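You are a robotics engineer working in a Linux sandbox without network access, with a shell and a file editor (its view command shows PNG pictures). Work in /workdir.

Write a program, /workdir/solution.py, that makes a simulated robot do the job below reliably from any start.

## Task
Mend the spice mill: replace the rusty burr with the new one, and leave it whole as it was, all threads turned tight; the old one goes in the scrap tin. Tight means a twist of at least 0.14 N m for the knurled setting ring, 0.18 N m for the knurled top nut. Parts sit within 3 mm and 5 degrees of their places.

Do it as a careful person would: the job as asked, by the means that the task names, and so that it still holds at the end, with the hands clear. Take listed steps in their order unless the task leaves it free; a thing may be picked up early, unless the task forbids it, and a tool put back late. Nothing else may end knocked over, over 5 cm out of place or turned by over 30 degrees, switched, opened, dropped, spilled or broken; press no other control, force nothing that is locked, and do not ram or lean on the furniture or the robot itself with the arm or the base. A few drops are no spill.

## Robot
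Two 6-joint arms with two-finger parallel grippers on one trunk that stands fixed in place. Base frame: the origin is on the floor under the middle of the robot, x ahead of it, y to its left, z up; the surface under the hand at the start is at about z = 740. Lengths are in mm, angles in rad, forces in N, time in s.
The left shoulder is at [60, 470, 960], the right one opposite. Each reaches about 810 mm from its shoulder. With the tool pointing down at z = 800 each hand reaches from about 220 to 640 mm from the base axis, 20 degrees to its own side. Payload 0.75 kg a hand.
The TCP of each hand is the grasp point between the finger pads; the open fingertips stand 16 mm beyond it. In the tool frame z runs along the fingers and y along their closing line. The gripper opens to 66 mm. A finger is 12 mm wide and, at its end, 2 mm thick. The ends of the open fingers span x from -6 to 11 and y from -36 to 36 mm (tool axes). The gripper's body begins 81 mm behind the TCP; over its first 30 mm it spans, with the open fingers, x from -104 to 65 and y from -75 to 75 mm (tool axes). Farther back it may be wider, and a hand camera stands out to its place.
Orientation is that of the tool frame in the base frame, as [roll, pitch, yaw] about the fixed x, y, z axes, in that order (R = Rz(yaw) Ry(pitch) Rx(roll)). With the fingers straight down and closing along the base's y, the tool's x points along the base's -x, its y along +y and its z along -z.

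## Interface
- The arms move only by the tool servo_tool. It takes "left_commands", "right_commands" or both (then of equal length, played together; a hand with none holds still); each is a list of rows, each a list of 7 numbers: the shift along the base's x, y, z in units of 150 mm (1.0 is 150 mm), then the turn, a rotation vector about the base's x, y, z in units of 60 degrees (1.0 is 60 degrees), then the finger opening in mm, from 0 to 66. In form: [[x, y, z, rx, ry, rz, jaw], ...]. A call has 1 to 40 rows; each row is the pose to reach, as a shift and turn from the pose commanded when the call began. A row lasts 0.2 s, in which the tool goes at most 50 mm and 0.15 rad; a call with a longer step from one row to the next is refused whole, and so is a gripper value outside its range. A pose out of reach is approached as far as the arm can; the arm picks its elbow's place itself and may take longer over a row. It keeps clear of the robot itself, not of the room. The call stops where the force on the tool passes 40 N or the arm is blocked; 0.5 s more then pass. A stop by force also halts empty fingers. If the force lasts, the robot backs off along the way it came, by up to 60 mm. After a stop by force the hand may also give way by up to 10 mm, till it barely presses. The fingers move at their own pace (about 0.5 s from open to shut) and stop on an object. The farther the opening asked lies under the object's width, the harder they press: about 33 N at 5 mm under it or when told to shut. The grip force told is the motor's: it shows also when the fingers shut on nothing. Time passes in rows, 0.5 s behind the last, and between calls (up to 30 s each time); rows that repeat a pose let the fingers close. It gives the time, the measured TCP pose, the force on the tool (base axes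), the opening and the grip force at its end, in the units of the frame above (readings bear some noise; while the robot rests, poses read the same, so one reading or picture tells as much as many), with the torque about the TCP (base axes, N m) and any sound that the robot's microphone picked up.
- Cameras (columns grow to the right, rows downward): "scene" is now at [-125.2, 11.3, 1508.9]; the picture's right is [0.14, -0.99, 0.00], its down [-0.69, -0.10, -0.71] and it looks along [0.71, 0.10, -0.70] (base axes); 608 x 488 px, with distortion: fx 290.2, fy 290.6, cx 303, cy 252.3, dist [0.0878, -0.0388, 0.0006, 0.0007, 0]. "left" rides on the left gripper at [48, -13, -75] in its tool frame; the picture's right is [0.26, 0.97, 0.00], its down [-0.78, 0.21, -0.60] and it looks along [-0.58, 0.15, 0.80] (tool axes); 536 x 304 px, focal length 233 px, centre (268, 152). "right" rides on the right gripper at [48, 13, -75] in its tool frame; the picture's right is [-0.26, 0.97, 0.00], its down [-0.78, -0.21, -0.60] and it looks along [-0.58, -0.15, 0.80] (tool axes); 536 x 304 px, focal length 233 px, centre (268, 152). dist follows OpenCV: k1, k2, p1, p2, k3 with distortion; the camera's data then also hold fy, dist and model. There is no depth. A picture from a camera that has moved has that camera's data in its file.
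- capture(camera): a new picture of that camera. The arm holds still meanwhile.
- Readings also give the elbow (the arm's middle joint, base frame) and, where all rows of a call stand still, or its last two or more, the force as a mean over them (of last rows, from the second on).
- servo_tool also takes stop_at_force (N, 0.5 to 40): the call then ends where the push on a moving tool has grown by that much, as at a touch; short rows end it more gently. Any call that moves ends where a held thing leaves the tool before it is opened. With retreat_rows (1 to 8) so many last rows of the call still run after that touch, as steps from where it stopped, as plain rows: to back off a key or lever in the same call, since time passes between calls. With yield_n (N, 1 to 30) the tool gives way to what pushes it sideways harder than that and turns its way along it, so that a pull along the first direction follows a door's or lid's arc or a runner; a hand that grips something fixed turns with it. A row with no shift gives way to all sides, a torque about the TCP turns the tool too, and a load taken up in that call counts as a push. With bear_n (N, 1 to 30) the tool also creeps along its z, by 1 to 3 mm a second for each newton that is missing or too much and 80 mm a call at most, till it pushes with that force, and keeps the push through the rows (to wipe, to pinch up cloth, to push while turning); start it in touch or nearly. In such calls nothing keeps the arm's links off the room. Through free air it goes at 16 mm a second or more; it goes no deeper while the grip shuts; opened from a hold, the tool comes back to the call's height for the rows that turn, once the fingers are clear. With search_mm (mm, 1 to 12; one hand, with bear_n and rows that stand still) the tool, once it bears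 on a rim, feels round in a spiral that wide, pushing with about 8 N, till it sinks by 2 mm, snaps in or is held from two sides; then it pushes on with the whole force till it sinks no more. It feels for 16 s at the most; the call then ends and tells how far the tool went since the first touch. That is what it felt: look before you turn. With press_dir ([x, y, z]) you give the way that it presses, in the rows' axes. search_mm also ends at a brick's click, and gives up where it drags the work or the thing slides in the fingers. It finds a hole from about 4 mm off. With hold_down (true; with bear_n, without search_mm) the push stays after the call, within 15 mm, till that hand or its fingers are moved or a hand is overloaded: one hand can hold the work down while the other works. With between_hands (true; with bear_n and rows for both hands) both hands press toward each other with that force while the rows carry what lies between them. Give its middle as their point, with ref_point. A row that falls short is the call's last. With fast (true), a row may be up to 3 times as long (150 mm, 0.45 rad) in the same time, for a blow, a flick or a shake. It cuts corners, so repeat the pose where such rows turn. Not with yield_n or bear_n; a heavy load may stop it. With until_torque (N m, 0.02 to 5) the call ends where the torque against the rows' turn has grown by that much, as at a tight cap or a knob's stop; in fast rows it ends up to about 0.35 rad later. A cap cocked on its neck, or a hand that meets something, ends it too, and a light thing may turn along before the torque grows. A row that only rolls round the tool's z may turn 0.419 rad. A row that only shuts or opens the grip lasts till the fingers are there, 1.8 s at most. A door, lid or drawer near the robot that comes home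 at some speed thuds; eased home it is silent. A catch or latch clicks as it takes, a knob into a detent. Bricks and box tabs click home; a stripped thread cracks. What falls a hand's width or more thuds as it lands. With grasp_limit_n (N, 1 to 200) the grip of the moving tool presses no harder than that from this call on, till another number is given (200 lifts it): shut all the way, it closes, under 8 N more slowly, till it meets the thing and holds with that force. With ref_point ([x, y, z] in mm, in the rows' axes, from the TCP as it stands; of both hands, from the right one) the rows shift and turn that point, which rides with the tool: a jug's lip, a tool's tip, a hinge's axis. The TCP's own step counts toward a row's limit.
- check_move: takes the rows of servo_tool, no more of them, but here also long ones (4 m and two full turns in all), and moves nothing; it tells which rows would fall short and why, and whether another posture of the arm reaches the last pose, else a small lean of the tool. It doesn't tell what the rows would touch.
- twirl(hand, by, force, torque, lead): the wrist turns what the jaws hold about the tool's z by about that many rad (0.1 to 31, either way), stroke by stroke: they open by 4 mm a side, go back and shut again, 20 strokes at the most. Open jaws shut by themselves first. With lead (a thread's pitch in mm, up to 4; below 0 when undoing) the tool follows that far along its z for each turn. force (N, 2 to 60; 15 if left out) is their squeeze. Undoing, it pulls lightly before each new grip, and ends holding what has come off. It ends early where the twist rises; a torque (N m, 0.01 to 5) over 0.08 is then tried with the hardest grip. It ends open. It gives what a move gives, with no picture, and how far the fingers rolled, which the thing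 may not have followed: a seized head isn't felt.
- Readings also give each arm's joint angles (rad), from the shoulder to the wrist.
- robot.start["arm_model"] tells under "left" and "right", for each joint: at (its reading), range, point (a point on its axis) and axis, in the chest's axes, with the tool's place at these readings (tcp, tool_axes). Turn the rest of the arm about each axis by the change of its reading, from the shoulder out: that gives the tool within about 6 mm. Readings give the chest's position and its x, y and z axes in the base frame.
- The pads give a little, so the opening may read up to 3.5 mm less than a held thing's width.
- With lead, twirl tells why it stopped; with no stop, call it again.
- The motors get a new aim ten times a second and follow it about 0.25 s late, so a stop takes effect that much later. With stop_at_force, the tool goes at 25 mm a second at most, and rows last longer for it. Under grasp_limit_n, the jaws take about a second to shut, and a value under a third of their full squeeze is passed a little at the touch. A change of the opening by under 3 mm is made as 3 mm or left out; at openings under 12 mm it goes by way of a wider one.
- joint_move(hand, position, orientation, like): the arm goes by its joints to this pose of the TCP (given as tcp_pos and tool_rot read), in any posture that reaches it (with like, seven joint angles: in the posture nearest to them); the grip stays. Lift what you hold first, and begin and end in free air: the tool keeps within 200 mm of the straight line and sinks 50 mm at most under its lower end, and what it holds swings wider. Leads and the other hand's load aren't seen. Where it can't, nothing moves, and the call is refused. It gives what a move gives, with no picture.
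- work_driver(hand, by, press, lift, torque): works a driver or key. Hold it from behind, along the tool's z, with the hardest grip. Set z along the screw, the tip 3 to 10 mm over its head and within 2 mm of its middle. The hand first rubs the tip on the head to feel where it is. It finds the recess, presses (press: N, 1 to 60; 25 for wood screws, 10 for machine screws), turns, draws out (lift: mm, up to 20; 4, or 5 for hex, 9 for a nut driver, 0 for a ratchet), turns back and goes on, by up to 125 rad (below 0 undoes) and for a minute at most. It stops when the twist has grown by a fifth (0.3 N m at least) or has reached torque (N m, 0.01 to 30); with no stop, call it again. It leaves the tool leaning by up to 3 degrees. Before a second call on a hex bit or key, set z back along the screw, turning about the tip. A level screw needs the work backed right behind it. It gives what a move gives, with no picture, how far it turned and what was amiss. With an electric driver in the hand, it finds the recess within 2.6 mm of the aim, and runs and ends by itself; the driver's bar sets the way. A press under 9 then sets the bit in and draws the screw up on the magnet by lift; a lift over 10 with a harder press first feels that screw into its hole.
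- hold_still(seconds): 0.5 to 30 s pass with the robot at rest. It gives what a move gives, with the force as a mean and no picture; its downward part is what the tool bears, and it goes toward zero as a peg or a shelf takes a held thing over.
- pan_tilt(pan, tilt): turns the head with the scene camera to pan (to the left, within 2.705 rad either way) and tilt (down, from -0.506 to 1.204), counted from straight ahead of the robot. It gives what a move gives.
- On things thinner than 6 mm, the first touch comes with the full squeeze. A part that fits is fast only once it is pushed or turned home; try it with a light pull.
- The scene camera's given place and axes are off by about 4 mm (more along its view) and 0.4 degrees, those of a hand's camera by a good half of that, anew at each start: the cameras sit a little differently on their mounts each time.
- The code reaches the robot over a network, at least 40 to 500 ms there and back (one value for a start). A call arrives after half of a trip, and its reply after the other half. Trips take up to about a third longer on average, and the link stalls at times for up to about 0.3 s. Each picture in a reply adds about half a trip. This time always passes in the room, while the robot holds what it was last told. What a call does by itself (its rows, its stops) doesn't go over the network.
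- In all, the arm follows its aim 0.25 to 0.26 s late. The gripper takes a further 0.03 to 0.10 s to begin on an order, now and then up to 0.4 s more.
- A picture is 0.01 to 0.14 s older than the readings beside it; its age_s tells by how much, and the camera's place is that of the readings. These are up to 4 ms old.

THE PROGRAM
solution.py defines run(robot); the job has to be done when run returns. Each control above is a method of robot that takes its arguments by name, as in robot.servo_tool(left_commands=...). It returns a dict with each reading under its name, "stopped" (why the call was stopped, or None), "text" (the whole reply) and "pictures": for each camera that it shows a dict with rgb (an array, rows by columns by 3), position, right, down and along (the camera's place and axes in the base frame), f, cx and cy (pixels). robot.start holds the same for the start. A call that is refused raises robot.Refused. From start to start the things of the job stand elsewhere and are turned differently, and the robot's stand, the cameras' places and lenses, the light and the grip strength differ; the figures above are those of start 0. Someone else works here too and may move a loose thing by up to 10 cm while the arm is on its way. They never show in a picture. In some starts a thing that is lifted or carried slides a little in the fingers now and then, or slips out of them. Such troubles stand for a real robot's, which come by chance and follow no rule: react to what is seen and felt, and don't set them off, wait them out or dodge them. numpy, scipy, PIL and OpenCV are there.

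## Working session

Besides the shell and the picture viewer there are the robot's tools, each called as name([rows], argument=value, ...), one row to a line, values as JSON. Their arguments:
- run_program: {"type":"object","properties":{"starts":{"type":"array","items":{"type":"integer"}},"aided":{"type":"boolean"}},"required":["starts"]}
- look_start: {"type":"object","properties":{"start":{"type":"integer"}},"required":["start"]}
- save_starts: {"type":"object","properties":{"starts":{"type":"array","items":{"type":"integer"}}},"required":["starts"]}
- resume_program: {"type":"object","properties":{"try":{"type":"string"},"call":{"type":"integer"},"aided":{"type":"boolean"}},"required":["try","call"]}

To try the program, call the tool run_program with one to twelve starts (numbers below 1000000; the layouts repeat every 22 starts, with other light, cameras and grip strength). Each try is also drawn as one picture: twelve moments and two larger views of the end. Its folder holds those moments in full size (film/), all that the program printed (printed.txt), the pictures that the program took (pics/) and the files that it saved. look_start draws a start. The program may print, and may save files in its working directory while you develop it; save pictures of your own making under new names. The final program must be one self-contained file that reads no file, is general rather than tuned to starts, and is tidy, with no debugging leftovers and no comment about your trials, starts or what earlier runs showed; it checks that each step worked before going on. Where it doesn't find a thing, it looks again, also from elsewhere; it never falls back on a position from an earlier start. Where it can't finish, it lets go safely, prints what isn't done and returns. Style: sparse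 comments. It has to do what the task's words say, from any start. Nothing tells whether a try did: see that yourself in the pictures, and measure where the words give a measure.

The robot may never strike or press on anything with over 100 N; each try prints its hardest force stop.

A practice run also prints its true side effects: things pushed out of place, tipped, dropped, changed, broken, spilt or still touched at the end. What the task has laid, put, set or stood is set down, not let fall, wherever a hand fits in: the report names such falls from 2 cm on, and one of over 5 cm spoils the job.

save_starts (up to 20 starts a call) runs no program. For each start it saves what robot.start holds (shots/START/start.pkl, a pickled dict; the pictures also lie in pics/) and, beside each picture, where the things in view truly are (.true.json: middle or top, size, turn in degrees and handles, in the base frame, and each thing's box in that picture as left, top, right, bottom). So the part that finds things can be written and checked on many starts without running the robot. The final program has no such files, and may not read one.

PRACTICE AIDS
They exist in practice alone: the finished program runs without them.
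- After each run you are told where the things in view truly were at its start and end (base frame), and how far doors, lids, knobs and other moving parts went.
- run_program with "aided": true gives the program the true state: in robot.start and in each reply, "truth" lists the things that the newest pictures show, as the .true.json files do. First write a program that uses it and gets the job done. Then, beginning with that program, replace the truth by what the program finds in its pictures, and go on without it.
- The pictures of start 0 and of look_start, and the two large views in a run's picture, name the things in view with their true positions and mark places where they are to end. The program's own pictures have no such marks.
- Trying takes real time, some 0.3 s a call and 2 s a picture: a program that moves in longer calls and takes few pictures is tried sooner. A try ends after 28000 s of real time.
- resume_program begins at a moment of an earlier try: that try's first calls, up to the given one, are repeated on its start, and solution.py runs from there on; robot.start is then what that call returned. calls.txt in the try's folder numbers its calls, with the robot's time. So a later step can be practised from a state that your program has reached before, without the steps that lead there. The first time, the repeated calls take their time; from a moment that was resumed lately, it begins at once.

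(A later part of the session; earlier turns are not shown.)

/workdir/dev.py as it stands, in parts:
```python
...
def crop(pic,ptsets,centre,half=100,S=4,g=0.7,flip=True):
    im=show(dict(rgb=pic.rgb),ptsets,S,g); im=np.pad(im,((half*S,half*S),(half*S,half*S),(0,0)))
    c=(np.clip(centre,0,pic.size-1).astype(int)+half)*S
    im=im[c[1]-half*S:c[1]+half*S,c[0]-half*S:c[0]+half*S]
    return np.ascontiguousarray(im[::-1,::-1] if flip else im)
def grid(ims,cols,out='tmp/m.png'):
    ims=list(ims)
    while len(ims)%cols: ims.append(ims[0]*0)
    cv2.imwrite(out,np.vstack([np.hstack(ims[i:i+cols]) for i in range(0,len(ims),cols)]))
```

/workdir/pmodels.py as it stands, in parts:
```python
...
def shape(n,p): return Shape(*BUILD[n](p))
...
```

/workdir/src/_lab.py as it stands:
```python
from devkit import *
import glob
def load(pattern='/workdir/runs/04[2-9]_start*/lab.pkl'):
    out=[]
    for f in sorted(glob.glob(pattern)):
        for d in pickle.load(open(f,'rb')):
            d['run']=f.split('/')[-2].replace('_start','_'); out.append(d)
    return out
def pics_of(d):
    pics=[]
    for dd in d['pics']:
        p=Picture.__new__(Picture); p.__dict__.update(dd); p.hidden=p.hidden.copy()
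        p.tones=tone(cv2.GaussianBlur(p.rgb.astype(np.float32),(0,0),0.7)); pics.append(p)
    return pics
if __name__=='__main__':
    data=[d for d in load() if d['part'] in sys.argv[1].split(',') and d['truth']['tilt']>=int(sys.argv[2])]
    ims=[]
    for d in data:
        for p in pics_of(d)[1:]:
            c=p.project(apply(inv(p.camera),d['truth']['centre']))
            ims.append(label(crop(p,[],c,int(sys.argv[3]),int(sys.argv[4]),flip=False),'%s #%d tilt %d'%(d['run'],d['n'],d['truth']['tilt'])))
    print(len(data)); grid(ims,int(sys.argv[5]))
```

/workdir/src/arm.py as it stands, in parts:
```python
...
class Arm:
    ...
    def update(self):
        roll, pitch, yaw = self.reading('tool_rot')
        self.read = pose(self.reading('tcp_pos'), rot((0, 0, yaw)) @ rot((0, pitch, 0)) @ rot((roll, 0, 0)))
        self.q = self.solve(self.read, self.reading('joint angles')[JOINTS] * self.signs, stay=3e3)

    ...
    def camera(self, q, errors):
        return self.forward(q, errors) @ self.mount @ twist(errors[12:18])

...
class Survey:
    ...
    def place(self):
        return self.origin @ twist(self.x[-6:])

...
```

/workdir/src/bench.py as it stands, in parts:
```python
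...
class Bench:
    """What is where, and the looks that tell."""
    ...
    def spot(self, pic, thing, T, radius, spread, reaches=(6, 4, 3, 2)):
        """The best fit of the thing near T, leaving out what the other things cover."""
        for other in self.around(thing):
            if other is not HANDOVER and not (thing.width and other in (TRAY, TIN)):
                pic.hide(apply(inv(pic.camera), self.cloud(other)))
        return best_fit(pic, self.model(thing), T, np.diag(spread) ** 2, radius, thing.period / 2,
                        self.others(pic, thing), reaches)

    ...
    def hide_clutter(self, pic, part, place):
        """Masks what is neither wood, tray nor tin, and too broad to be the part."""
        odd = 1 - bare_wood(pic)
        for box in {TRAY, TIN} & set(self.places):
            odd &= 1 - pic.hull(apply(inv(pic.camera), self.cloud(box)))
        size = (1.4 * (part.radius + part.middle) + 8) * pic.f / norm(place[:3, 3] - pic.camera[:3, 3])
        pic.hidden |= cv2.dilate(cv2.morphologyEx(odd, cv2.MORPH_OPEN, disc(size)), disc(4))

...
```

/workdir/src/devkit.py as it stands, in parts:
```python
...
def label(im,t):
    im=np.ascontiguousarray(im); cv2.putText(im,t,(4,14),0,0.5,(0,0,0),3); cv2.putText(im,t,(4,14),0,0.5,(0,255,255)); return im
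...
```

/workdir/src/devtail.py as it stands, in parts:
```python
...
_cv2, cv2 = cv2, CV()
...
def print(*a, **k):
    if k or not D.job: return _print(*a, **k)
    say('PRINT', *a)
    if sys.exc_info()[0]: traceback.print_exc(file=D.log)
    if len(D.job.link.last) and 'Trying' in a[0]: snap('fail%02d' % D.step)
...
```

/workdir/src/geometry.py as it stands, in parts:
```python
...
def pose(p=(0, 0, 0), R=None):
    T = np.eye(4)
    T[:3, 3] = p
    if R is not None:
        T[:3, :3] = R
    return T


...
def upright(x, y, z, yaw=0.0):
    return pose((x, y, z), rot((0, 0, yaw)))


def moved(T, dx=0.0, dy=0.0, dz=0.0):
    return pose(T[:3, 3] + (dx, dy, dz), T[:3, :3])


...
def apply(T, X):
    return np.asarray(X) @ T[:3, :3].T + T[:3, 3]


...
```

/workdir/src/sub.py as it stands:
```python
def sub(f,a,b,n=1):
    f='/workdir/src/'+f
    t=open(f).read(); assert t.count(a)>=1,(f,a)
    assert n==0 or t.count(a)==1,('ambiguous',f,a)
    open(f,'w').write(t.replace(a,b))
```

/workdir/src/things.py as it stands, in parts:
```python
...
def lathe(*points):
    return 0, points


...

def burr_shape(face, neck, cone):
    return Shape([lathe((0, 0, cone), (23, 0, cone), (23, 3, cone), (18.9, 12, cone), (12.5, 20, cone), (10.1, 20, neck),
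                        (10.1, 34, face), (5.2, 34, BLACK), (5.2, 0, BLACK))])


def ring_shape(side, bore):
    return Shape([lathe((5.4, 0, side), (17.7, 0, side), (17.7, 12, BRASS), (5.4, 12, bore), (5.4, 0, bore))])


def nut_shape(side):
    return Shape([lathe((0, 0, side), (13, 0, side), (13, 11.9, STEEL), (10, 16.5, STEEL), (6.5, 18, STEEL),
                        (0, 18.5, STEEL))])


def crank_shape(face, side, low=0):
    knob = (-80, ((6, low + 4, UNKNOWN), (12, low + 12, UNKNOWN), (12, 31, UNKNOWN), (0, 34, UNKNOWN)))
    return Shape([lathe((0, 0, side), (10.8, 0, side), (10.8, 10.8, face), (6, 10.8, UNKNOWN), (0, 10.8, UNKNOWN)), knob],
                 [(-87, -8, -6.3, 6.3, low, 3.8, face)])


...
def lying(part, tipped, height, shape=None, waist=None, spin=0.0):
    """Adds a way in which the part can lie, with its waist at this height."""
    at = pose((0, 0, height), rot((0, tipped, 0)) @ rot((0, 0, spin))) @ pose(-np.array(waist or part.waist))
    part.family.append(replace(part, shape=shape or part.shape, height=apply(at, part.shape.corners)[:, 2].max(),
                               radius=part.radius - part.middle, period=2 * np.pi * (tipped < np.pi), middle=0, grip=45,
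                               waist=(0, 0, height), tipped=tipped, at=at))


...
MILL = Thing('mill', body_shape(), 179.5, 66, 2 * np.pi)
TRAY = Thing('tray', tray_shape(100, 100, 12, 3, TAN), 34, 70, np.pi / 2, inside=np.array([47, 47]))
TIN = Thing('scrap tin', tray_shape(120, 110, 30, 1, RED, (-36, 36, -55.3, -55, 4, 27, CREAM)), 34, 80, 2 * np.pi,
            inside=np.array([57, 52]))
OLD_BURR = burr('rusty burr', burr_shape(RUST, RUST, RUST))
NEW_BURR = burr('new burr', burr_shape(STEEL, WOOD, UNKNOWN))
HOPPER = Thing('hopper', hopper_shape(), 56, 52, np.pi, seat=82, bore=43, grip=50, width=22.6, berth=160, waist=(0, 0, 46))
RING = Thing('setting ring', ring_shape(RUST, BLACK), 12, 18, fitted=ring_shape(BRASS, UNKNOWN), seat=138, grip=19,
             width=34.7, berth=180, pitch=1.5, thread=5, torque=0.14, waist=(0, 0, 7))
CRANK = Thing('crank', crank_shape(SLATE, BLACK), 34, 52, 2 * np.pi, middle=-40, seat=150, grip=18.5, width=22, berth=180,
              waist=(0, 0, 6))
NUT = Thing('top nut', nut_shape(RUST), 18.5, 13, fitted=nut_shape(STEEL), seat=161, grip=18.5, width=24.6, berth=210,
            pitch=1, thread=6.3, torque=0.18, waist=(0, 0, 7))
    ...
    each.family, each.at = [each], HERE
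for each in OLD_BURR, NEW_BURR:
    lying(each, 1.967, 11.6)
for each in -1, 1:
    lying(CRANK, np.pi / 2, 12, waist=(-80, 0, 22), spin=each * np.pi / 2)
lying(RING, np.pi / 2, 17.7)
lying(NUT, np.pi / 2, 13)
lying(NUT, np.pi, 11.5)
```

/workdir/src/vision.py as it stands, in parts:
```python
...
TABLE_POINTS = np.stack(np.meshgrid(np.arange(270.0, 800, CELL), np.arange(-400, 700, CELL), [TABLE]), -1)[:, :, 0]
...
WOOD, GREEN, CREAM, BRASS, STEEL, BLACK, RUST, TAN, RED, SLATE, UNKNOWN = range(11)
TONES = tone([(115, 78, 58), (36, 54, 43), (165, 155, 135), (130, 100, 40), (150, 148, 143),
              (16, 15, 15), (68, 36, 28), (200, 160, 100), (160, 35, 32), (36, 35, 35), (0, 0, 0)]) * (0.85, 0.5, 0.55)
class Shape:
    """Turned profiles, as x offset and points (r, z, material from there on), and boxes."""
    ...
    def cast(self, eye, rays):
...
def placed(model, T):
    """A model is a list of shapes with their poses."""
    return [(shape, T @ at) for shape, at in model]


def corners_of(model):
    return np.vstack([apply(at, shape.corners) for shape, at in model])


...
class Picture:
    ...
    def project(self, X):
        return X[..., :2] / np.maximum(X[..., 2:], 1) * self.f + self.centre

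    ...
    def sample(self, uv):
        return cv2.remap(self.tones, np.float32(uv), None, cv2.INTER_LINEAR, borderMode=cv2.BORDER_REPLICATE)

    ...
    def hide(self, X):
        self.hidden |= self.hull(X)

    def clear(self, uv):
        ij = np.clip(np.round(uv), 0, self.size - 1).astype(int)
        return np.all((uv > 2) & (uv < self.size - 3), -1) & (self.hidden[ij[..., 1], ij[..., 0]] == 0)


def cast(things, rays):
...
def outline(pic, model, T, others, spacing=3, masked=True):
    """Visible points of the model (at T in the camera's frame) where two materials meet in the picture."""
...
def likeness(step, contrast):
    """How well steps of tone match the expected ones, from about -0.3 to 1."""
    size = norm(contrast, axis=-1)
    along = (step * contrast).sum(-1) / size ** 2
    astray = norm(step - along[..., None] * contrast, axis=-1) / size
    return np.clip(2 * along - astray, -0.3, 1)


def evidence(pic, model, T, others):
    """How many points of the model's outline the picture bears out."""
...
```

View /workdir/tmp/a.png

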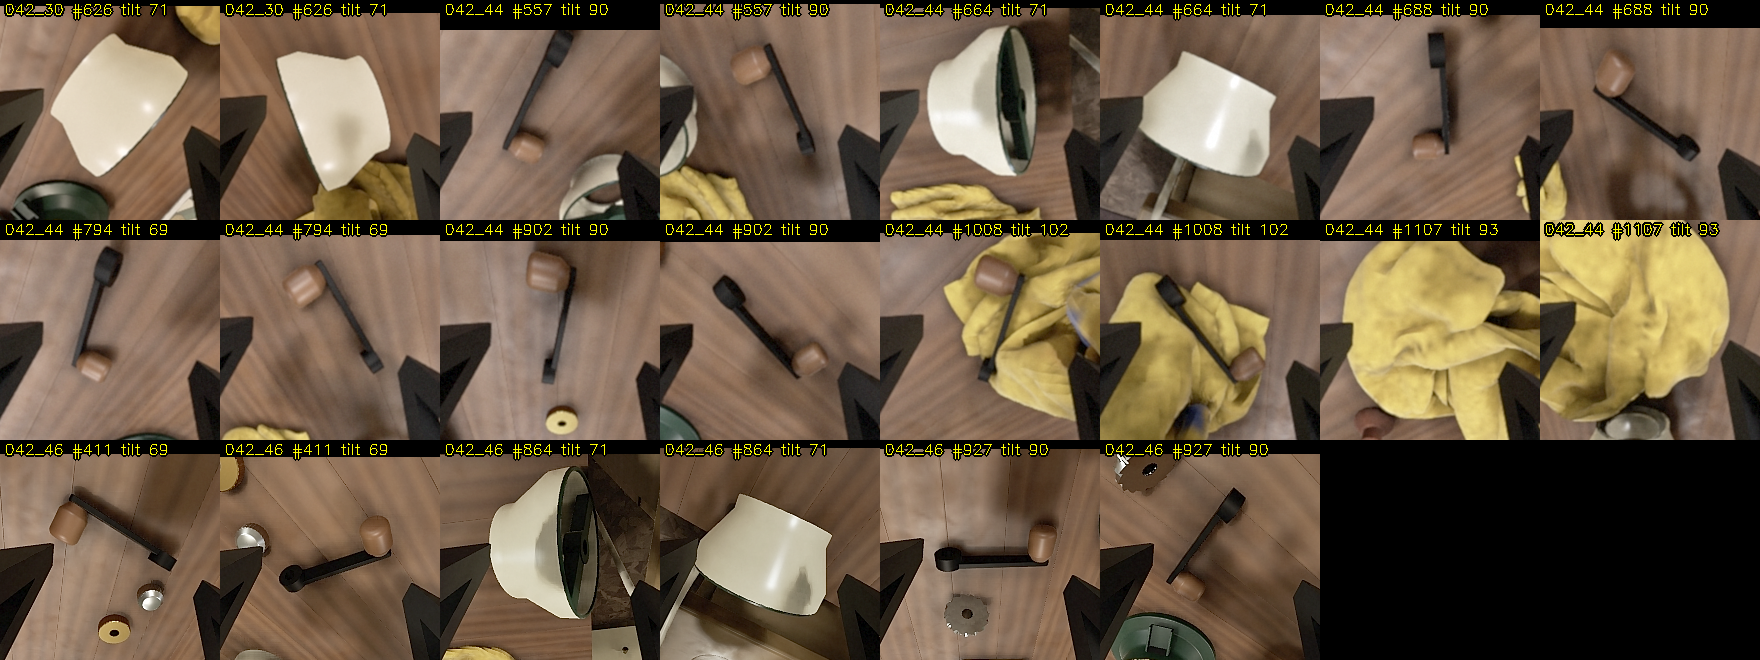

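View /workdir/tmp/m.png

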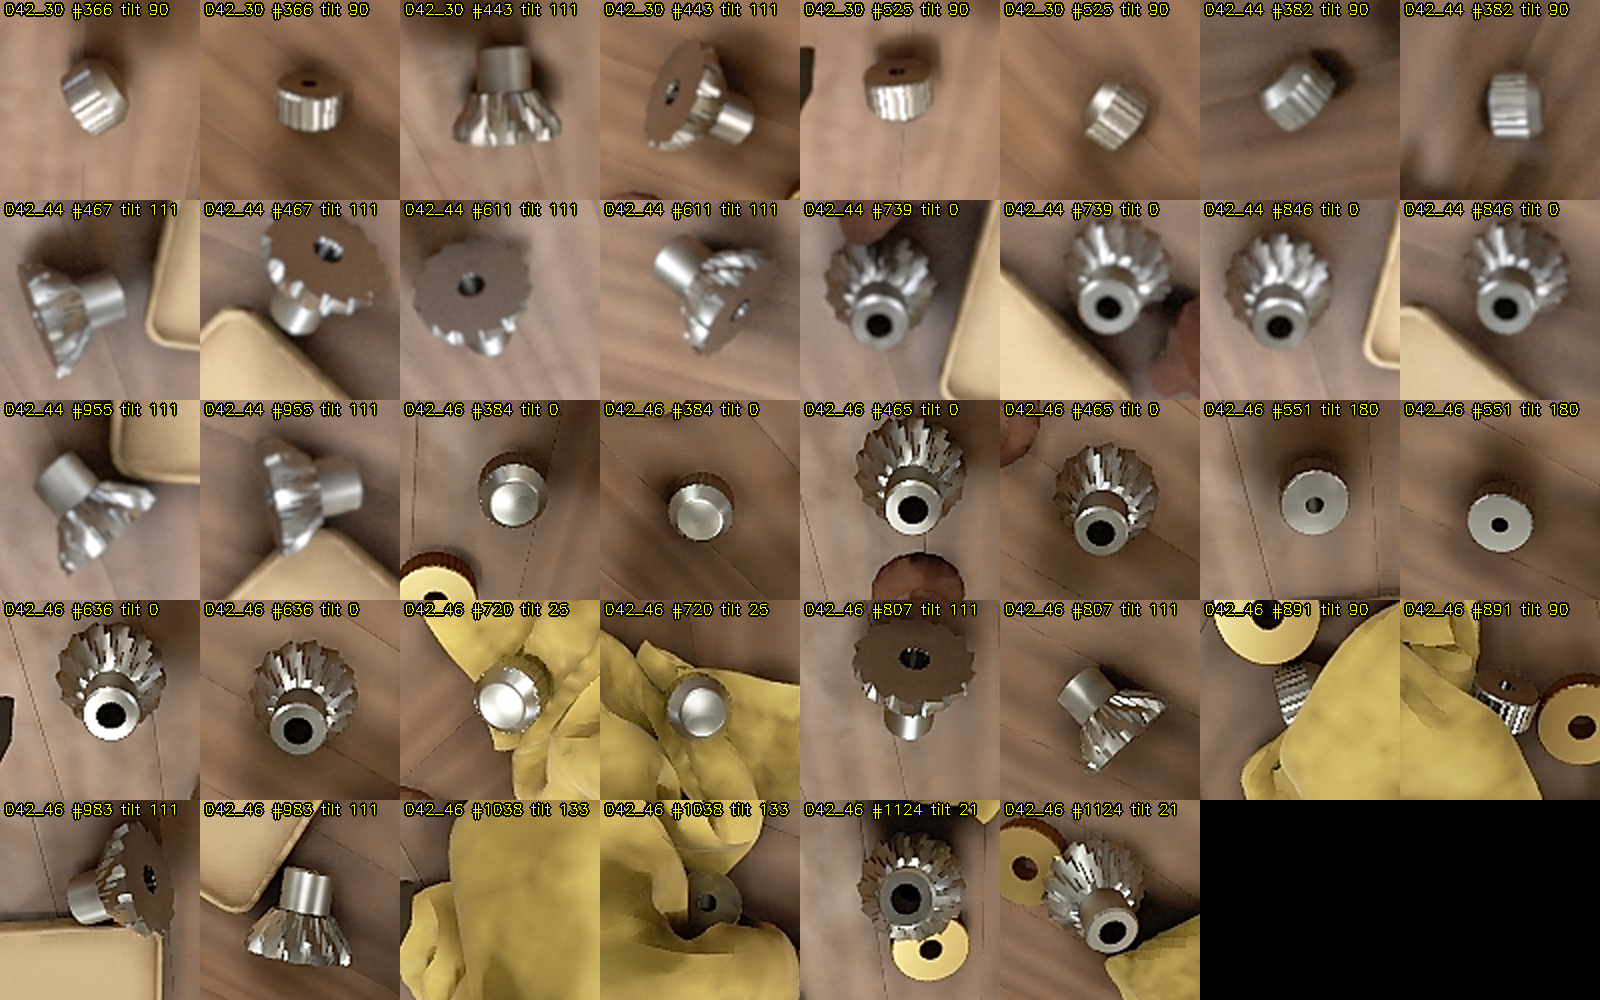

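```bash
cd /workdir/src; mkdir -p ../old/v4; cp geometry.py vision.py things.py arm.py bench.py job.py devtail.py ../old/v4/; python - <<'EOF'
from sub import sub
sub('things.py','''def burr_shape(face, neck, cone):
    return Shape([lathe((0, 0, cone), (23, 0, cone), (23, 3, cone), (18.9, 12, cone), (12.5, 20, cone), (10.1, 20, neck),
                        (10.1, 34, face), (5.2, 34, BLACK), (5.2, 0, BLACK))])
''','''def burr_shape(face, neck, cone, base):
    return Shape([lathe((0, 0, BLACK), (5.2, 0, base), (23, 0, cone), (23, 3, cone), (18.9, 12, cone), (12.5, 20, cone),
                        (10.1, 20, neck), (10.1, 34, face), (5.2, 34, BLACK), (5.2, 0, BLACK))])
''')
sub('things.py','''def nut_shape(side):
    return Shape([lathe((0, 0, side), (13, 0, side), (13, 11.9, STEEL), (10, 16.5, STEEL), (6.5, 18, STEEL),
                        (0, 18.5, STEEL))])
''','''def nut_shape(base, side, dome=STEEL):
    return Shape([lathe((0, 0, BLACK), (3.3, 0, base), (13, 0, side), (13, 11.9, dome), (10, 16.5, dome), (6.5, 18, dome),
                        (0, 18.5, dome))])
''')
sub('things.py',"burr_shape(RUST, RUST, RUST))","burr_shape(RUST, RUST, RUST, RUST))")
sub('things.py',"burr_shape(STEEL, WOOD, UNKNOWN))","burr_shape(STEEL, WOOD, UNKNOWN, UNKNOWN))")
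sub('things.py',"nut_shape(RUST), 18.5, 13, fitted=nut_shape(STEEL)","nut_shape(RUST, RUST), 18.5, 13, fitted=nut_shape(STEEL, STEEL)")
sub('things.py','''for each in OLD_BURR, NEW_BURR:
    lying(each, 1.967, 11.6)
for each in -1, 1:
    lying(CRANK, np.pi / 2, 12, waist=(-80, 0, 22), spin=each * np.pi / 2)
lying(RING, np.pi / 2, 17.7)
lying(NUT, np.pi / 2, 13)
lying(NUT, np.pi, 11.5)
''','''lying(OLD_BURR, 1.94, 11.6)
lying(NEW_BURR, 1.94, 11.6, burr_shape(RUST, STEEL, STEEL, RUST))
lying(HOPPER, 1.24, 51, waist=(0, 50, 46))
lying(RING, np.pi / 2, 17.7, ring_shape(BRASS, BLACK))
for each in -1, 1:
    lying(CRANK, 1.4, 13, crank_shape(BLACK, BLACK), (-80, 0, 22), each * np.pi / 2)
lying(NUT, np.pi / 2, 13, nut_shape(RUST, STEEL))
lying(NUT, np.pi, 11.5, nut_shape(STEEL, RUST, RUST))
''')
EOF
cat > _c1.py <<'EOF'
from _lab import *
ALL={t.name:t for t in (NUT,CRANK,RING,HOPPER,OLD_BURR,NEW_BURR,MILL,TRAY,TIN)}
def thing_of(k): return ALL[k.rstrip('*')].family[k.count('*')]
TN={'top nut':'knurled top nut','crank':'mill crank','setting ring':'knurled setting ring','hopper':'mill hopper','rusty burr':'rusty burr','new burr':'new burr'}
def clean(d):
    t=d['truth']; tee=d['all'].get('small yellow t-shirt')
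    ok={'top nut':(0,90,180),'crank':(0,69,90),'hopper':(0,71),'setting ring':(0,90,180)}.get(d['part'],(0,111))
    return t['tilt'] in ok and not (tee and norm(np.array(tee['centre'][:2])-t['centre'][:2])<85) and t['centre'][2]<760+30*(d['part']=='hopper')
def prep(d):
    pics=pics_of(d)
    for p in pics:
        for k,T in d['places'].items():
            if k.rstrip('*') in (d['part'],'spot for handing over','tray','scrap tin'): continue
            th=thing_of(k)
            if th is MILL: X=apply(T,th.shape.corners)
            else:
                t=d['all'][TN[th.name]]; X=np.array(t['centre'])+np.array(list(product((-1,1),repeat=3)))*np.array(t['size']).min()/2
            p.hide(apply(inv(p.camera),X))
    return pics
def ground_of(pic,place):
    uv=pic.project(apply(inv(pic.camera),TABLE_POINTS))
    near=pic.clear(uv)&(norm(TABLE_POINTS-place[:3,3],axis=-1)<90)
    return np.median(pic.sample(uv)[near],0)
def filling(pic,model,T,shifts,ground):
    view=inv(pic.camera); things=placed(model,view@T)
    X=corners_of(things); uv=pic.project(X)
    step=P['step']*pic.f/norm(X.mean(0))
    rays=pic.rays(np.mgrid[uv[:,0].min():uv[:,0].max():step,uv[:,1].min():uv[:,1].max():step].reshape(2,-1).T)
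    depth,material=cast(things,rays); seen=~np.isin(material,(WOOD,UNKNOWN))
    uv=pic.project(rays[seen]*depth[seen,None]+(shifts@view[:3,:3].T)[:,None])
    return ((likeness(pic.sample(uv)-ground,TONES[material[seen]]-TONES[WOOD])-P['off'])*pic.clear(uv)).sum(1)*P['step']**2
P=dict(step=2.0,off=0.4)
def classify(d,pics):
    part=ALL[d['part']]; place=d['place']; out=[]
    P['step']=part.radius**0.5/2.2
    g=np.arange(-24,25,2.); shifts=np.array([(x,y,0) for x in g for y in g])
    grounds=[ground_of(p,place) for p in pics]
    for m in part.family:
        model=[(m.shape,m.at)]; mid=corners_of(model); mid=(mid.min(0)+mid.max(0))/2*(1,1,0)
        best=(-1e9,None)
        for yaw in np.arange(0,m.period+0.01,0.15 if part is CRANK else 0.26):
            T=upright(*place[:3,3],yaw)@pose(-mid)
            s=sum(filling(p,model,T,shifts,gr) for p,gr in zip(pics,grounds))/len(pics)
            if s.max()>best[0]: best=(s.max(),moved(T,*shifts[s.argmax()]),mid)
        out.append((m,*best))
    return out
if __name__=='__main__':
    ims=[]
    for d in load():
        if not clean(d) or d['part'] not in sys.argv[1].split(','): continue
        pics=prep(d)[1:]; t0=time.time(); res=classify(d,pics)
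        m,s,T,mid=max(res,key=lambda r:r[1])
        ev=[sum(evidence(p,[(r[0].shape,r[0].at)],inv(p.camera)@r[2],[]) for p in pics) for r in res]
        print(d['run'],d['n'],d['part'],'tilt',d['truth']['tilt'],'->',round(np.degrees(m.tipped)),'' if abs(np.degrees(m.tipped)-d['truth']['tilt'])<15 else 'WRONG',[round(r[1]) for r in res],'ev',np.round(ev),'off',apply(T,mid)[:2]-d['truth']['centre'][:2],'%.1fs'%(time.time()-t0))
        if m.tipped:
          for p in pics:
            uv=outline(p,[(m.shape,m.at)],inv(p.camera)@T,[])[1]; h=int(sys.argv[2])
            ims.append(label(crop(p,[uv],uv.mean(0),h,max(1,100//h),flip=False),'%d'%d['n']))
    grid(ims,8)
EOF
python _c1.py "top nut,new burr,rusty burr" 50
```

```text
042_30 366 top nut tilt 90 -> 90  [80, 156, 86] ev [40. 51. 34.] off [-2.82  0.8 ] 1.1s
042_30 443 new burr tilt 111 -> 111  [-12, 216] ev [ 8. -8.] off [ 8.95 22.3 ] 1.4s
042_30 470 rusty burr tilt 0 -> 0  [847, 793] ev [58. 41.] off [-1.36 11.08] 1.5s
042_30 525 top nut tilt 90 -> 90  [92, 162, 89] ev [37. 46. 13.] off [1.73 6.64] 1.0s
042_30 598 rusty burr tilt 0 -> 0  [999, 850] ev [137.  36.] off [2.13 4.45] 1.6s
042_44 382 top nut tilt 90 -> 0 WRONG [170, 167, 158] ev [31. 41. 35.] off [-2.95 -0.95] 1.0s
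042_44 467 new burr tilt 111 -> 111  [-48, 322] ev [11. 30.] off [ 6.86 14.48] 1.4s
042_44 493 rusty burr tilt 0 -> 0  [994, 854] ev [127.  17.] off [-9.24  1.85] 1.5s
042_44 611 new burr tilt 111 -> 111  [-38, 508] ev [ 6. 49.] off [-5.22  5.81] 1.3s
042_44 637 rusty burr tilt 111 -> 0 WRONG [922, 905] ev [ 14. 106.] off [ 4.04 11.38] 1.4s
042_44 739 new burr tilt 0 -> 111 WRONG [96, 155] ev [63. 22.] off [-3.66 20.82] 1.3s
042_44 767 rusty burr tilt 111 -> 0 WRONG [834, 824] ev [44. 69.] off [-6.9  -1.87] 1.4s
042_44 846 new burr tilt 0 -> 111 WRONG [63, 343] ev [51. 36.] off [-4.79 19.81] 1.4s
042_44 955 new burr tilt 111 -> 111  [-29, 223] ev [ 8. 25.] off [ 2.06 18.48] 1.3s
042_44 981 rusty burr tilt 0 -> 0  [721, 494] ev [103.  24.] off [-6.39  0.82] 1.5s
042_44 1081 rusty burr tilt 0 -> 0  [655, 508] ev [84. 48.] off [-4.1   0.44] 1.4s
042_46 384 top nut tilt 0 -> 0  [166, 104, 44] ev [54. 24. 27.] off [2.65 2.2 ] 0.9s
042_46 465 new burr tilt 0 -> 0  [131, 90] ev [57. 14.] off [3.7  3.16] 1.3s
042_46 492 rusty burr tilt 0 -> 0  [991, 859] ev [120.   4.] off [3.77 3.78] 1.4s
042_46 551 top nut tilt 180 -> 180  [211, 162, 323] ev [26. 26. 94.] off [4.52 2.63] 0.9s
042_46 636 new burr tilt 0 -> 0  [145, 75] ev [ 69. -15.] off [4.09 2.12] 1.4s
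042_46 663 rusty burr tilt 0 -> 0  [747, 574] ev [112.  23.] off [2.94 4.55] 1.5s
042_46 807 new burr tilt 111 -> 111  [-6, 431] ev [12. 68.] off [7.16 8.12] 1.4s
042_46 833 rusty burr tilt 111 -> 0 WRONG [634, 611] ev [22. 18.] off [9.26 5.19] 1.5s
042_46 891 top nut tilt 90 -> 90  [-84, -43, -102] ev [ 0. 25. 13.] off [ 4.49 -1.89] 0.9s
042_46 983 new burr tilt 111 -> 111  [55, 232] ev [ 2. 18.] off [17.99  9.99] 1.4s
042_46 1011 rusty burr tilt 111 -> 0 WRONG [733, 668] ev [ 3. 13.] off [30.44 11.84] 1.4s
042_46 1153 rusty burr tilt 111 -> 0 WRONG [945, 883] ev [23.  9.] off [12.94 13.01] 1.4s
```

View /workdir/tmp/m.png

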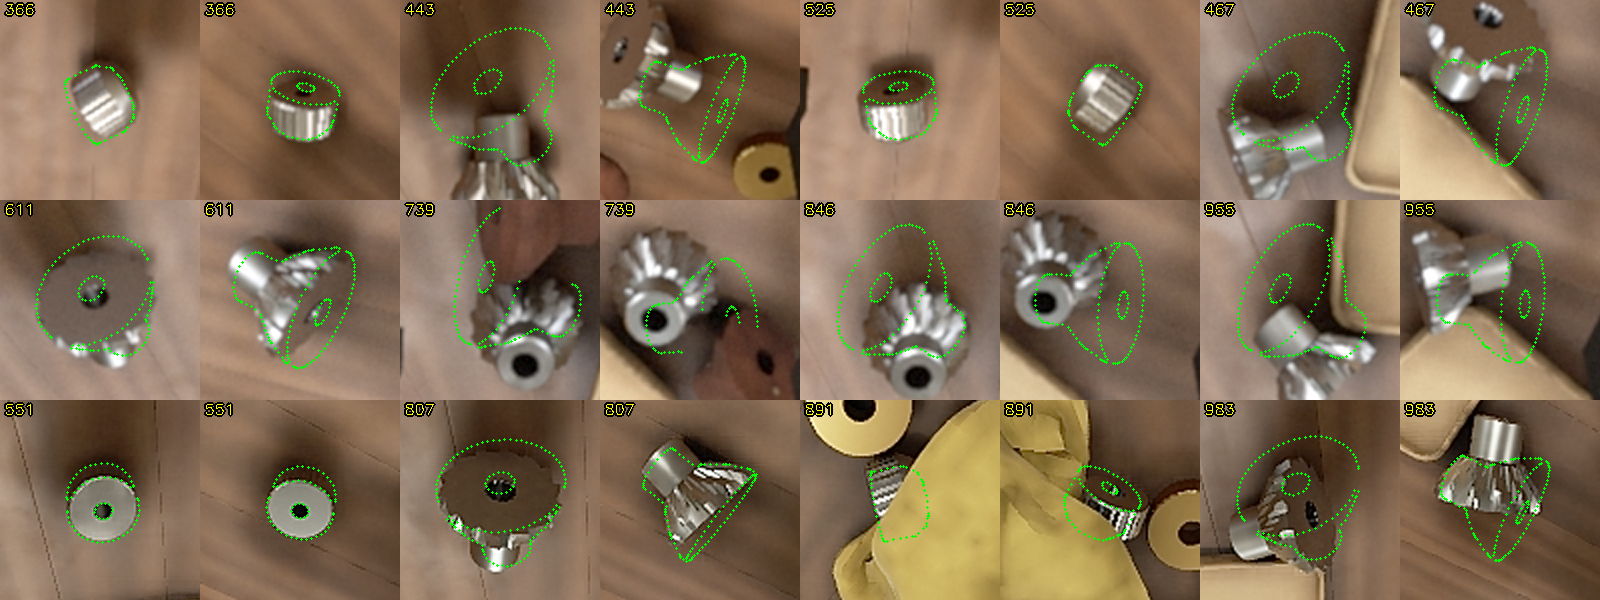

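```bash
cd /workdir/src; cat > _c2.py <<'EOF'
from _c1 import *
P.update(probe=2.0,step=1.5,w=0.0,yaw=0.15,dil=3,bias=0.0)
def support(pic,model,T,shifts):
    view=inv(pic.camera)
    X,_,normal,contrast=outline(pic,model,view@T,[],masked=False)
    uv=pic.project(apply(view,apply(T,X)+shifts[:,None]))
    return ((likeness(pic.sample(uv+P['probe']*normal)-pic.sample(uv-P['probe']*normal),contrast)-P['bias'])*pic.clear(uv)).sum(1)
def classify(d,pics):
    part=ALL[d['part']]; place=d['place']; out=[]
    g=np.arange(-24,25,P['step']); shifts=np.array([(x,y,0) for x in g for y in g])
    for m in part.family:
        model=[(m.shape,m.at)]; mid=corners_of(model); mid=(mid.min(0)+mid.max(0))/2*(1,1,0)
        best=(-1e9,None)
        for yaw in np.arange(0,m.period+0.01,P['yaw']*(0.4 if part is CRANK else 1)):
            T=upright(*place[:3,3],yaw)@pose(-mid)
            maps=[np.float32(support(p,model,T,shifts)).reshape(len(g),-1) for p in pics]
            s=sum(cv2.dilate(a,np.ones((P['dil'],)*2))+0.01*a for a in maps).ravel()
            if s.max()>best[0]: best=(s.max(),moved(T,*shifts[s.argmax()]),mid)
        out.append((m,*best))
    return out
if __name__=='__main__':
    ims=[]
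    for a in sys.argv[3:]: k,v=a.split('='); P[k]=eval(v)
    for d in load():
        if not clean(d) or d['part'] not in sys.argv[1].split(','): continue
        pics=prep(d)[1:]; t0=time.time(); res=classify(d,pics)
        m,s,T,mid=max(res,key=lambda r:r[1])
        print(d['run'],d['n'],d['part'],'tilt',d['truth']['tilt'],'->',round(np.degrees(m.tipped)),'' if abs(np.degrees(m.tipped)-d['truth']['tilt'])<15 else 'WRONG',[round(r[1]) for r in res],'off',apply(T,mid)[:2]-d['truth']['centre'][:2],'%.1fs'%(time.time()-t0))
        if m.tipped:
          for p in pics:
            uv=outline(p,[(m.shape,m.at)],inv(p.camera)@T,[])[1]; h=int(sys.argv[2])
            ims.append(label(crop(p,[uv],uv.mean(0),h,max(1,100//h),flip=False),'%d'%d['n']))
    grid(ims,8)
EOF
python _c2.py "top nut,new burr,rusty burr" 50
```

```text
042_30 366 top nut tilt 90 -> 90  [64, 94, 62] off [-2.82  3.8 ] 1.2s
042_30 443 new burr tilt 111 -> 111  [24, 113] off [0.45 1.3 ] 1.7s
042_30 470 rusty burr tilt 0 -> 0  [101, 86] off [-1.86 10.08] 1.6s
042_30 525 top nut tilt 90 -> 90  [49, 78, 48] off [0.73 7.14] 1.0s
042_30 598 rusty burr tilt 0 -> 0  [153, 105] off [2.13 3.95] 1.5s
042_44 382 top nut tilt 90 -> 90  [59, 94, 63] off [-5.45 -1.95] 1.0s
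042_44 467 new burr tilt 111 -> 111  [23, 162] off [-12.14   1.48] 1.6s
042_44 493 rusty burr tilt 0 -> 0  [152, 101] off [-8.24  1.35] 1.5s
042_44 611 new burr tilt 111 -> 111  [28, 107] off [-9.22  3.81] 1.7s
042_44 637 rusty burr tilt 111 -> 111  [53, 145] off [-8.96  2.88] 1.6s
042_44 739 new burr tilt 0 -> 111 WRONG [73, 91] off [-8.16  4.32] 1.9s
042_44 767 rusty burr tilt 111 -> 111  [72, 125] off [-7.9  -2.87] 1.6s
042_44 846 new burr tilt 0 -> 111 WRONG [64, 81] off [-3.79  0.31] 1.8s
042_44 955 new burr tilt 111 -> 111  [31, 106] off [-4.44 -0.52] 1.8s
042_44 981 rusty burr tilt 0 -> 0  [128, 78] off [-6.39  0.82] 1.5s
042_44 1081 rusty burr tilt 0 -> 0  [122, 85] off [-4.6   0.94] 1.4s
042_46 384 top nut tilt 0 -> 90 WRONG [81, 88, 62] off [0.15 3.7 ] 0.9s
042_46 465 new burr tilt 0 -> 111 WRONG [77, 82] off [3.2  5.16] 1.8s
042_46 492 rusty burr tilt 0 -> 0  [151, 103] off [4.77 3.78] 1.7s
042_46 551 top nut tilt 180 -> 180  [79, 90, 108] off [4.02 3.63] 1.1s
042_46 636 new burr tilt 0 -> 111 WRONG [75, 80] off [7.59 2.12] 1.9s
042_46 663 rusty burr tilt 0 -> 0  [131, 75] off [2.44 4.55] 1.9s
042_46 807 new burr tilt 111 -> 111  [28, 109] off [5.66 7.12] 1.8s
042_46 833 rusty burr tilt 111 -> 111  [48, 88] off [ 6.76 -0.31] 1.7s
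042_46 891 top nut tilt 90 -> 90  [30, 46, 31] off [ 2.99 -0.39] 1.0s
042_46 983 new burr tilt 111 -> 111  [32, 123] off [7.49 5.99] 1.8s
042_46 1011 rusty burr tilt 111 -> 111  [56, 125] off [6.44 3.84] 1.6s
042_46 1153 rusty burr tilt 111 -> 111  [81, 109] off [4.94 2.51] 1.7s
```

```bash
cd /workdir/src; python _c2.py "top nut,new burr,rusty burr" 50 bias=0.4 | cut -c1-75; cp ../tmp/m.png ../tmp/a.png;  python _c2.py "crank,hopper,setting ring" 100 bias=0.4 | cut -c1-100
```

```text
042_30 366 top nut tilt 90 -> 90  [21, 36, 5] off [-2.82  3.8 ] 1.1s
042_30 443 new burr tilt 111 -> 111  [-7, 22] off [0.45 1.3 ] 1.8s
042_30 470 rusty burr tilt 0 -> 0  [31, 1] off [-1.86 10.08] 1.4s
042_30 525 top nut tilt 90 -> 90  [7, 21, -9] off [0.73 7.14] 0.8s
042_30 598 rusty burr tilt 0 -> 0  [84, 24] off [2.13 3.95] 1.2s
042_44 382 top nut tilt 90 -> 90  [16, 36, 5] off [-5.45 -1.95] 0.8s
042_44 467 new burr tilt 111 -> 111  [-8, 59] off [-12.14   1.48] 1.4s
042_44 493 rusty burr tilt 0 -> 0  [82, 15] off [-8.24  1.35] 1.2s
042_44 611 new burr tilt 111 -> 111  [-6, 5] off [-9.22  3.81] 1.6s
042_44 637 rusty burr tilt 111 -> 111  [-18, 51] off [-8.96  2.88] 1.6s
042_44 739 new burr tilt 0 -> 0  [42, 13] off [-8.16  2.82] 1.9s
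042_44 767 rusty burr tilt 111 -> 111  [2, 38] off [-7.9  -1.37] 1.6s
042_44 846 new burr tilt 0 -> 0  [33, -3] off [-8.29  1.81] 1.8s
042_44 955 new burr tilt 111 -> 111  [0, 22] off [-4.44 -0.52] 1.7s
042_44 981 rusty burr tilt 0 -> 0  [58, -4] off [-6.39  0.82] 1.7s
042_44 1081 rusty burr tilt 0 -> 0  [52, 0] off [-4.6   0.94] 1.5s
042_46 384 top nut tilt 0 -> 0  [37, 18, 4] off [3.15 3.7 ] 1.1s
042_46 465 new burr tilt 0 -> 0  [46, -8] off [3.2  3.66] 1.7s
042_46 492 rusty burr tilt 0 -> 0  [82, 18] off [4.77 3.78] 1.7s
042_46 551 top nut tilt 180 -> 180  [35, 42, 51] off [4.02 3.63] 1.1s
042_46 636 new burr tilt 0 -> 0  [45, -1] off [3.09 2.12] 1.7s
042_46 663 rusty burr tilt 0 -> 0  [60, -7] off [2.44 4.55] 1.7s
042_46 807 new burr tilt 111 -> 111  [-2, 11] off [5.66 7.12] 1.7s
042_46 833 rusty burr tilt 111 -> 111  [-21, 9] off [3.76 2.69] 1.7s
042_46 891 top nut tilt 90 -> 90  [-14, -9, -27] off [1.49 4.11] 1.0s
042_46 983 new burr tilt 111 -> 111  [1, 32] off [7.49 5.99] 1.8s
042_46 1011 rusty burr tilt 111 -> 111  [-14, 44] off [4.94 5.34] 1.7s
042_46 1153 rusty burr tilt 111 -> 111  [12, 38] off [4.94 2.51] 1.6s
042_30 416 setting ring tilt 0 -> 0  [57, -9] off [2.   3.16] 1.4s
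042_30 499 hopper tilt 0 -> 0  [264, -80] off [-2.39  4.91] 8.0s
042_30 553 setting ring tilt 0 -> 0  [43, -24] off [0.9  4.18] 1.2s
042_30 626 hopper tilt 71 -> 71  [-230, 96] off [-0.48  6.68] 7.9s
042_30 666 setting ring tilt 0 -> 0  [70, -1] off [0.62 4.08] 1.1s
042_30 727 setting ring tilt 0 -> 0  [74, 8] off [0.53 3.47] 1.2s
042_30 770 setting ring tilt 0 -> 0  [48, -2] off [0.3  3.78] 1.2s
042_30 797 setting ring tilt 0 -> 0  [54, -1] off [1.49 2.8 ] 1.1s
042_30 824 setting ring tilt 0 -> 0  [66, -4] off [1.57 4.19] 1.2s
042_44 410 crank tilt 0 -> 0  [91, 5, 15] off [-7.18  0.15] 9.8s
042_44 439 setting ring tilt 0 -> 0  [61, -12] off [-8.54  1.06] 1.2s
042_44 557 crank tilt 90 -> 80  [18, 47, 75] off [-5.27 -1.08] 9.7s
042_44 584 setting ring tilt 0 -> 0  [46, -20] off [-6.13  1.99] 1.1s
042_44 664 hopper tilt 71 -> 71  [-232, 71] off [-3.51  2.01] 7.7s
042_44 688 crank tilt 90 -> 80  [26, 52, 22] off [-4.78  0.28] 9.7s
042_44 715 setting ring tilt 0 -> 0  [51, -20] off [-6.08  3.08] 1.2s
042_44 794 crank tilt 69 -> 80  [23, 29, 56] off [-3.72  0.58] 9.6s
042_44 822 setting ring tilt 0 -> 0  [78, 8] off [-7.26  2.09] 1.2s
042_44 902 crank tilt 90 -> 80  [26, 51, 87] off [-5.48  1.57] 9.7s
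042_44 930 setting ring tilt 0 -> 0  [83, 1] off [-8.28  2.55] 1.1s
042_44 1035 setting ring tilt 0 -> 0  [58, -5] off [-6.32  1.93] 1.1s
042_44 1136 setting ring tilt 0 -> 0  [26, -20] off [-5.49  3.08] 1.0s
042_46 411 crank tilt 69 -> 80  [44, 28, 59] off [2.9  3.52] 8.9s
042_46 438 setting ring tilt 0 -> 0  [95, -16] off [1.31 2.99] 1.1s
042_46 522 hopper tilt 0 -> 0  [268, -100] off [0.75 2.72] 7.5s
042_46 580 crank tilt 0 -> 0  [98, 10, 6] off [4.27 2.95] 8.9s
042_46 608 setting ring tilt 0 -> 0  [98, -8] off [2.44 2.55] 1.0s
042_46 693 hopper tilt 0 -> 0  [209, -111] off [-0.15  1.9 ] 6.9s
042_46 752 crank tilt 0 -> 0  [91, 2, 11] off [3.39 2.81] 8.6s
042_46 780 setting ring tilt 0 -> 0  [102, -9] off [1.53 1.  ] 0.9s
042_46 864 hopper tilt 71 -> 71  [-230, 17] off [-0.44  2.28] 6.8s
042_46 927 crank tilt 90 -> 80  [31, 40, 81] off [4.46 2.95] 9.0s
042_46 956 setting ring tilt 0 -> 0  [87, -20] off [1.8  1.99] 1.1s
042_46 1094 setting ring tilt 0 -> 0  [91, -9] off [3.94 3.11] 1.1s
```

View /workdir/tmp/a.png

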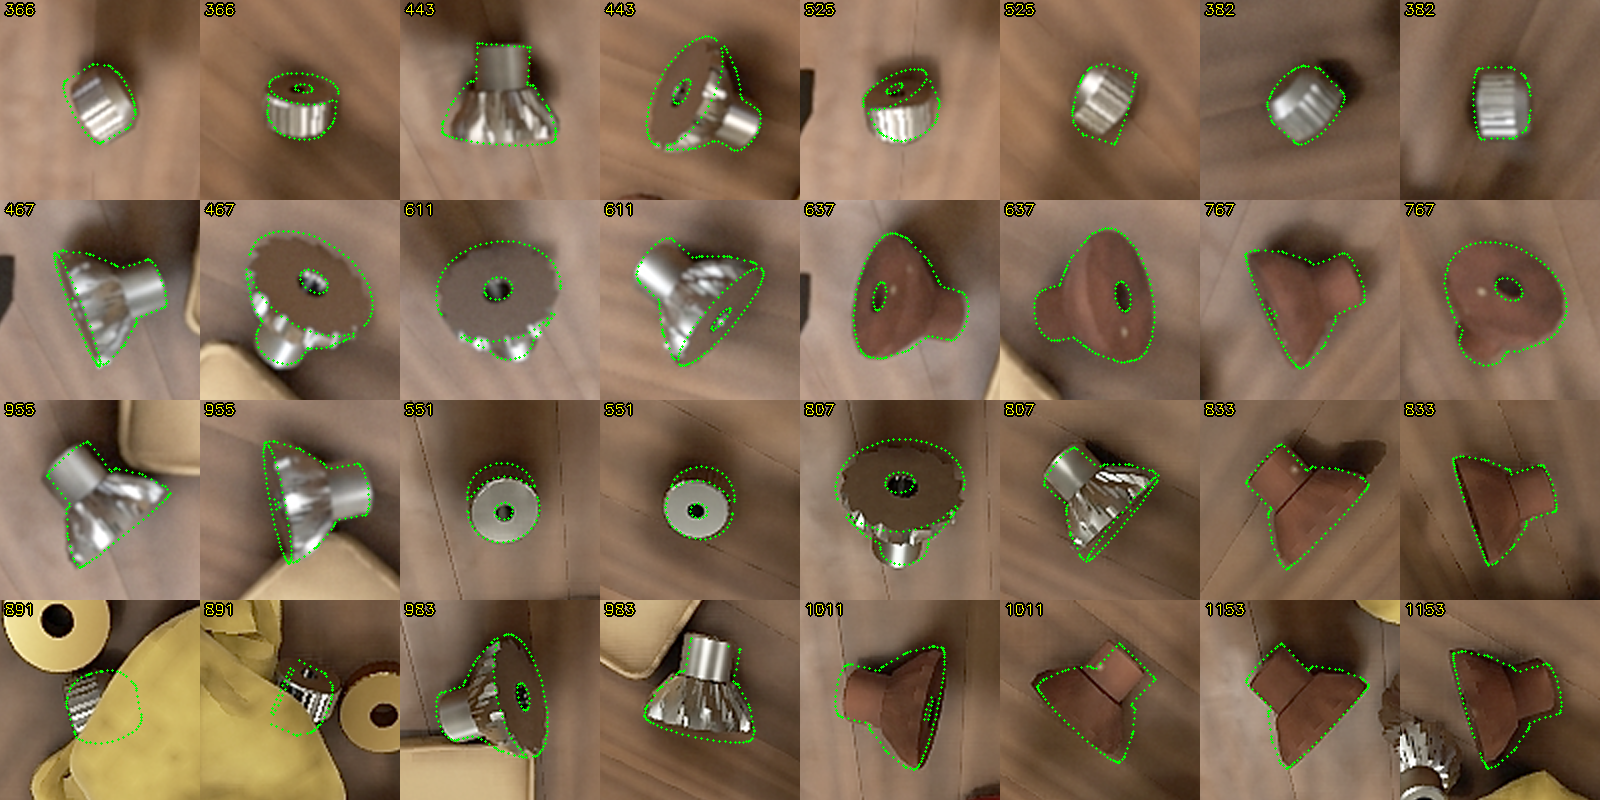

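View /workdir/tmp/m.png

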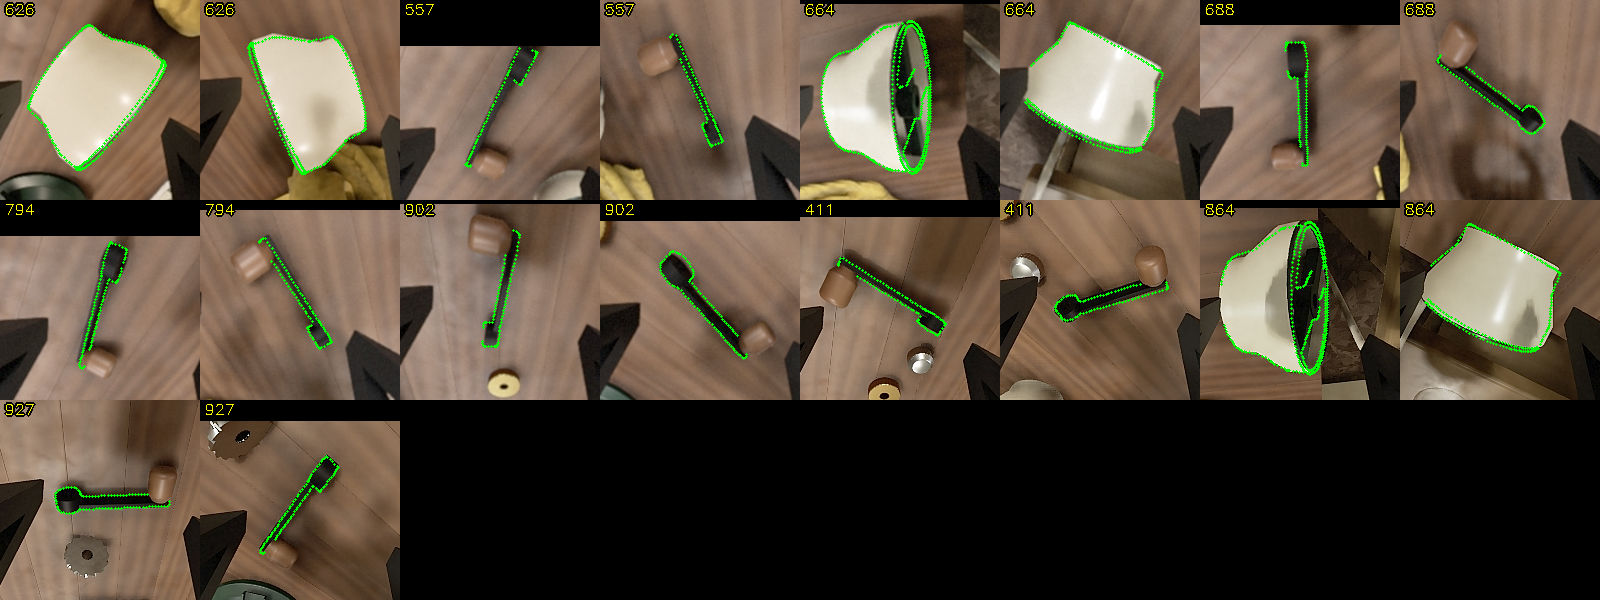

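```bash
cd /workdir/src; cat > _c3.py <<'EOF'
from _c1 import *
from bench import Bench
rng=np.random.default_rng(1)
for d in load()[int(sys.argv[1])::2]:
    if not clean(d) or (d['truth']['tilt']==0 and d['part']!='new burr'): continue
    part=ALL[d['part']]; pic=prep(d)[0]
    b=Bench.__new__(Bench); b.mounted={}; b.link=type('L',(),{'arms':[]}); b.places={thing_of(k):T for k,T in d['places'].items() if k in ('mill','tray','scrap tin')}
    b.places[NEW_BURR]=upright(2000,0,740)
    place=moved(d['place'],*rng.uniform(-90,90,2)); b.hide_clutter(pic,part,d['place'])
    out=[]; t0=time.time()
    for m in part.family:
        fit=b.spot(pic,m,place,150,(5,5,3,.02,.02,.2))
        if not fit: out.append('none'); continue
        mid=corners_of(placed(b.model(m),pic.camera@fit.pose)); mid=(mid.min(0)+mid.max(0))/2
        out.append('%.2f@%3.0f'%(fit.score,norm(mid[:2]-d['truth']['centre'][:2])))
    print(d['run'],d['n'],d['part'],d['truth']['tilt'],out,'%.0fs'%(time.time()-t0),flush=True)
EOF
(OMP_NUM_THREADS=1 python _c3.py 0 > ../tmp/o0 & OMP_NUM_THREADS=1 python _c3.py 1 > ../tmp/o1; wait); sort -k3,4 ../tmp/o0 ../tmp/o1
```

```text
042_44 794 crank 69 ['0.57@ 13', '0.53@ 33', '0.69@  5'] 12s
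042_46 411 crank 69 ['0.73@ 17', '0.71@ 30', '0.92@ 14'] 12s
042_44 557 crank 90 ['0.69@ 12', '0.89@ 31', '0.99@  4'] 13s
042_44 688 crank 90 ['0.63@ 15', '0.84@  3', '0.77@ 16'] 6s
042_44 902 crank 90 ['0.74@ 14', '0.88@ 20', '0.88@  2'] 12s
042_46 927 crank 90 ['0.84@ 17', '0.69@  1', '0.98@  4'] 11s
042_30 626 hopper 71 ['0.42@188', '0.44@169'] 16s
042_44 664 hopper 71 ['0.31@215', '0.33@196'] 16s
042_46 864 hopper 71 ['0.19@144', '0.70@  5'] 16s
042_30 443 new burr 111 ['0.46@  9', '0.54@  7'] 6s
042_44 467 new burr 111 ['0.42@ 31', '0.74@ 11'] 5s
042_44 611 new burr 111 ['0.47@ 25', '0.62@  8'] 2s
042_44 739 new burr 0 ['0.79@  9', '0.60@ 18'] 4s
042_44 846 new burr 0 ['0.92@  9', '0.62@ 14'] 5s
042_44 955 new burr 111 ['0.52@ 22', '0.70@  1'] 2s
042_46 465 new burr 0 ['1.00@  6', '0.43@ 15'] 2s
042_46 636 new burr 0 ['1.00@  4', '0.04@133'] 2s
042_46 807 new burr 111 ['0.45@  8', '0.74@  9'] 5s
042_46 983 new burr 111 ['0.40@156', '0.43@178'] 4s
042_44 637 rusty burr 111 ['0.38@ 12', '0.60@ 12'] 2s
042_44 767 rusty burr 111 ['0.33@ 87', '0.61@ 16'] 2s
042_46 1011 rusty burr 111 ['0.37@190', '0.50@ 85'] 4s
042_46 1153 rusty burr 111 ['0.37@ 69', '0.44@ 60'] 5s
042_46 833 rusty burr 111 ['0.33@ 11', '0.65@  5'] 5s
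042_30 366 top nut 90 ['0.55@  9', '0.86@  4', '0.42@ 12'] 3s
042_30 525 top nut 90 ['0.67@  6', '0.81@152', '0.53@122'] 3s
042_44 382 top nut 90 ['0.78@  1', '0.74@  4', '0.60@  6'] 3s
042_46 551 top nut 180 ['0.77@  8', '0.77@ 10', '0.81@  5'] 3s
042_46 891 top nut 90 ['0.34@ 38', '0.39@112', '0.40@ 41'] 3s
```

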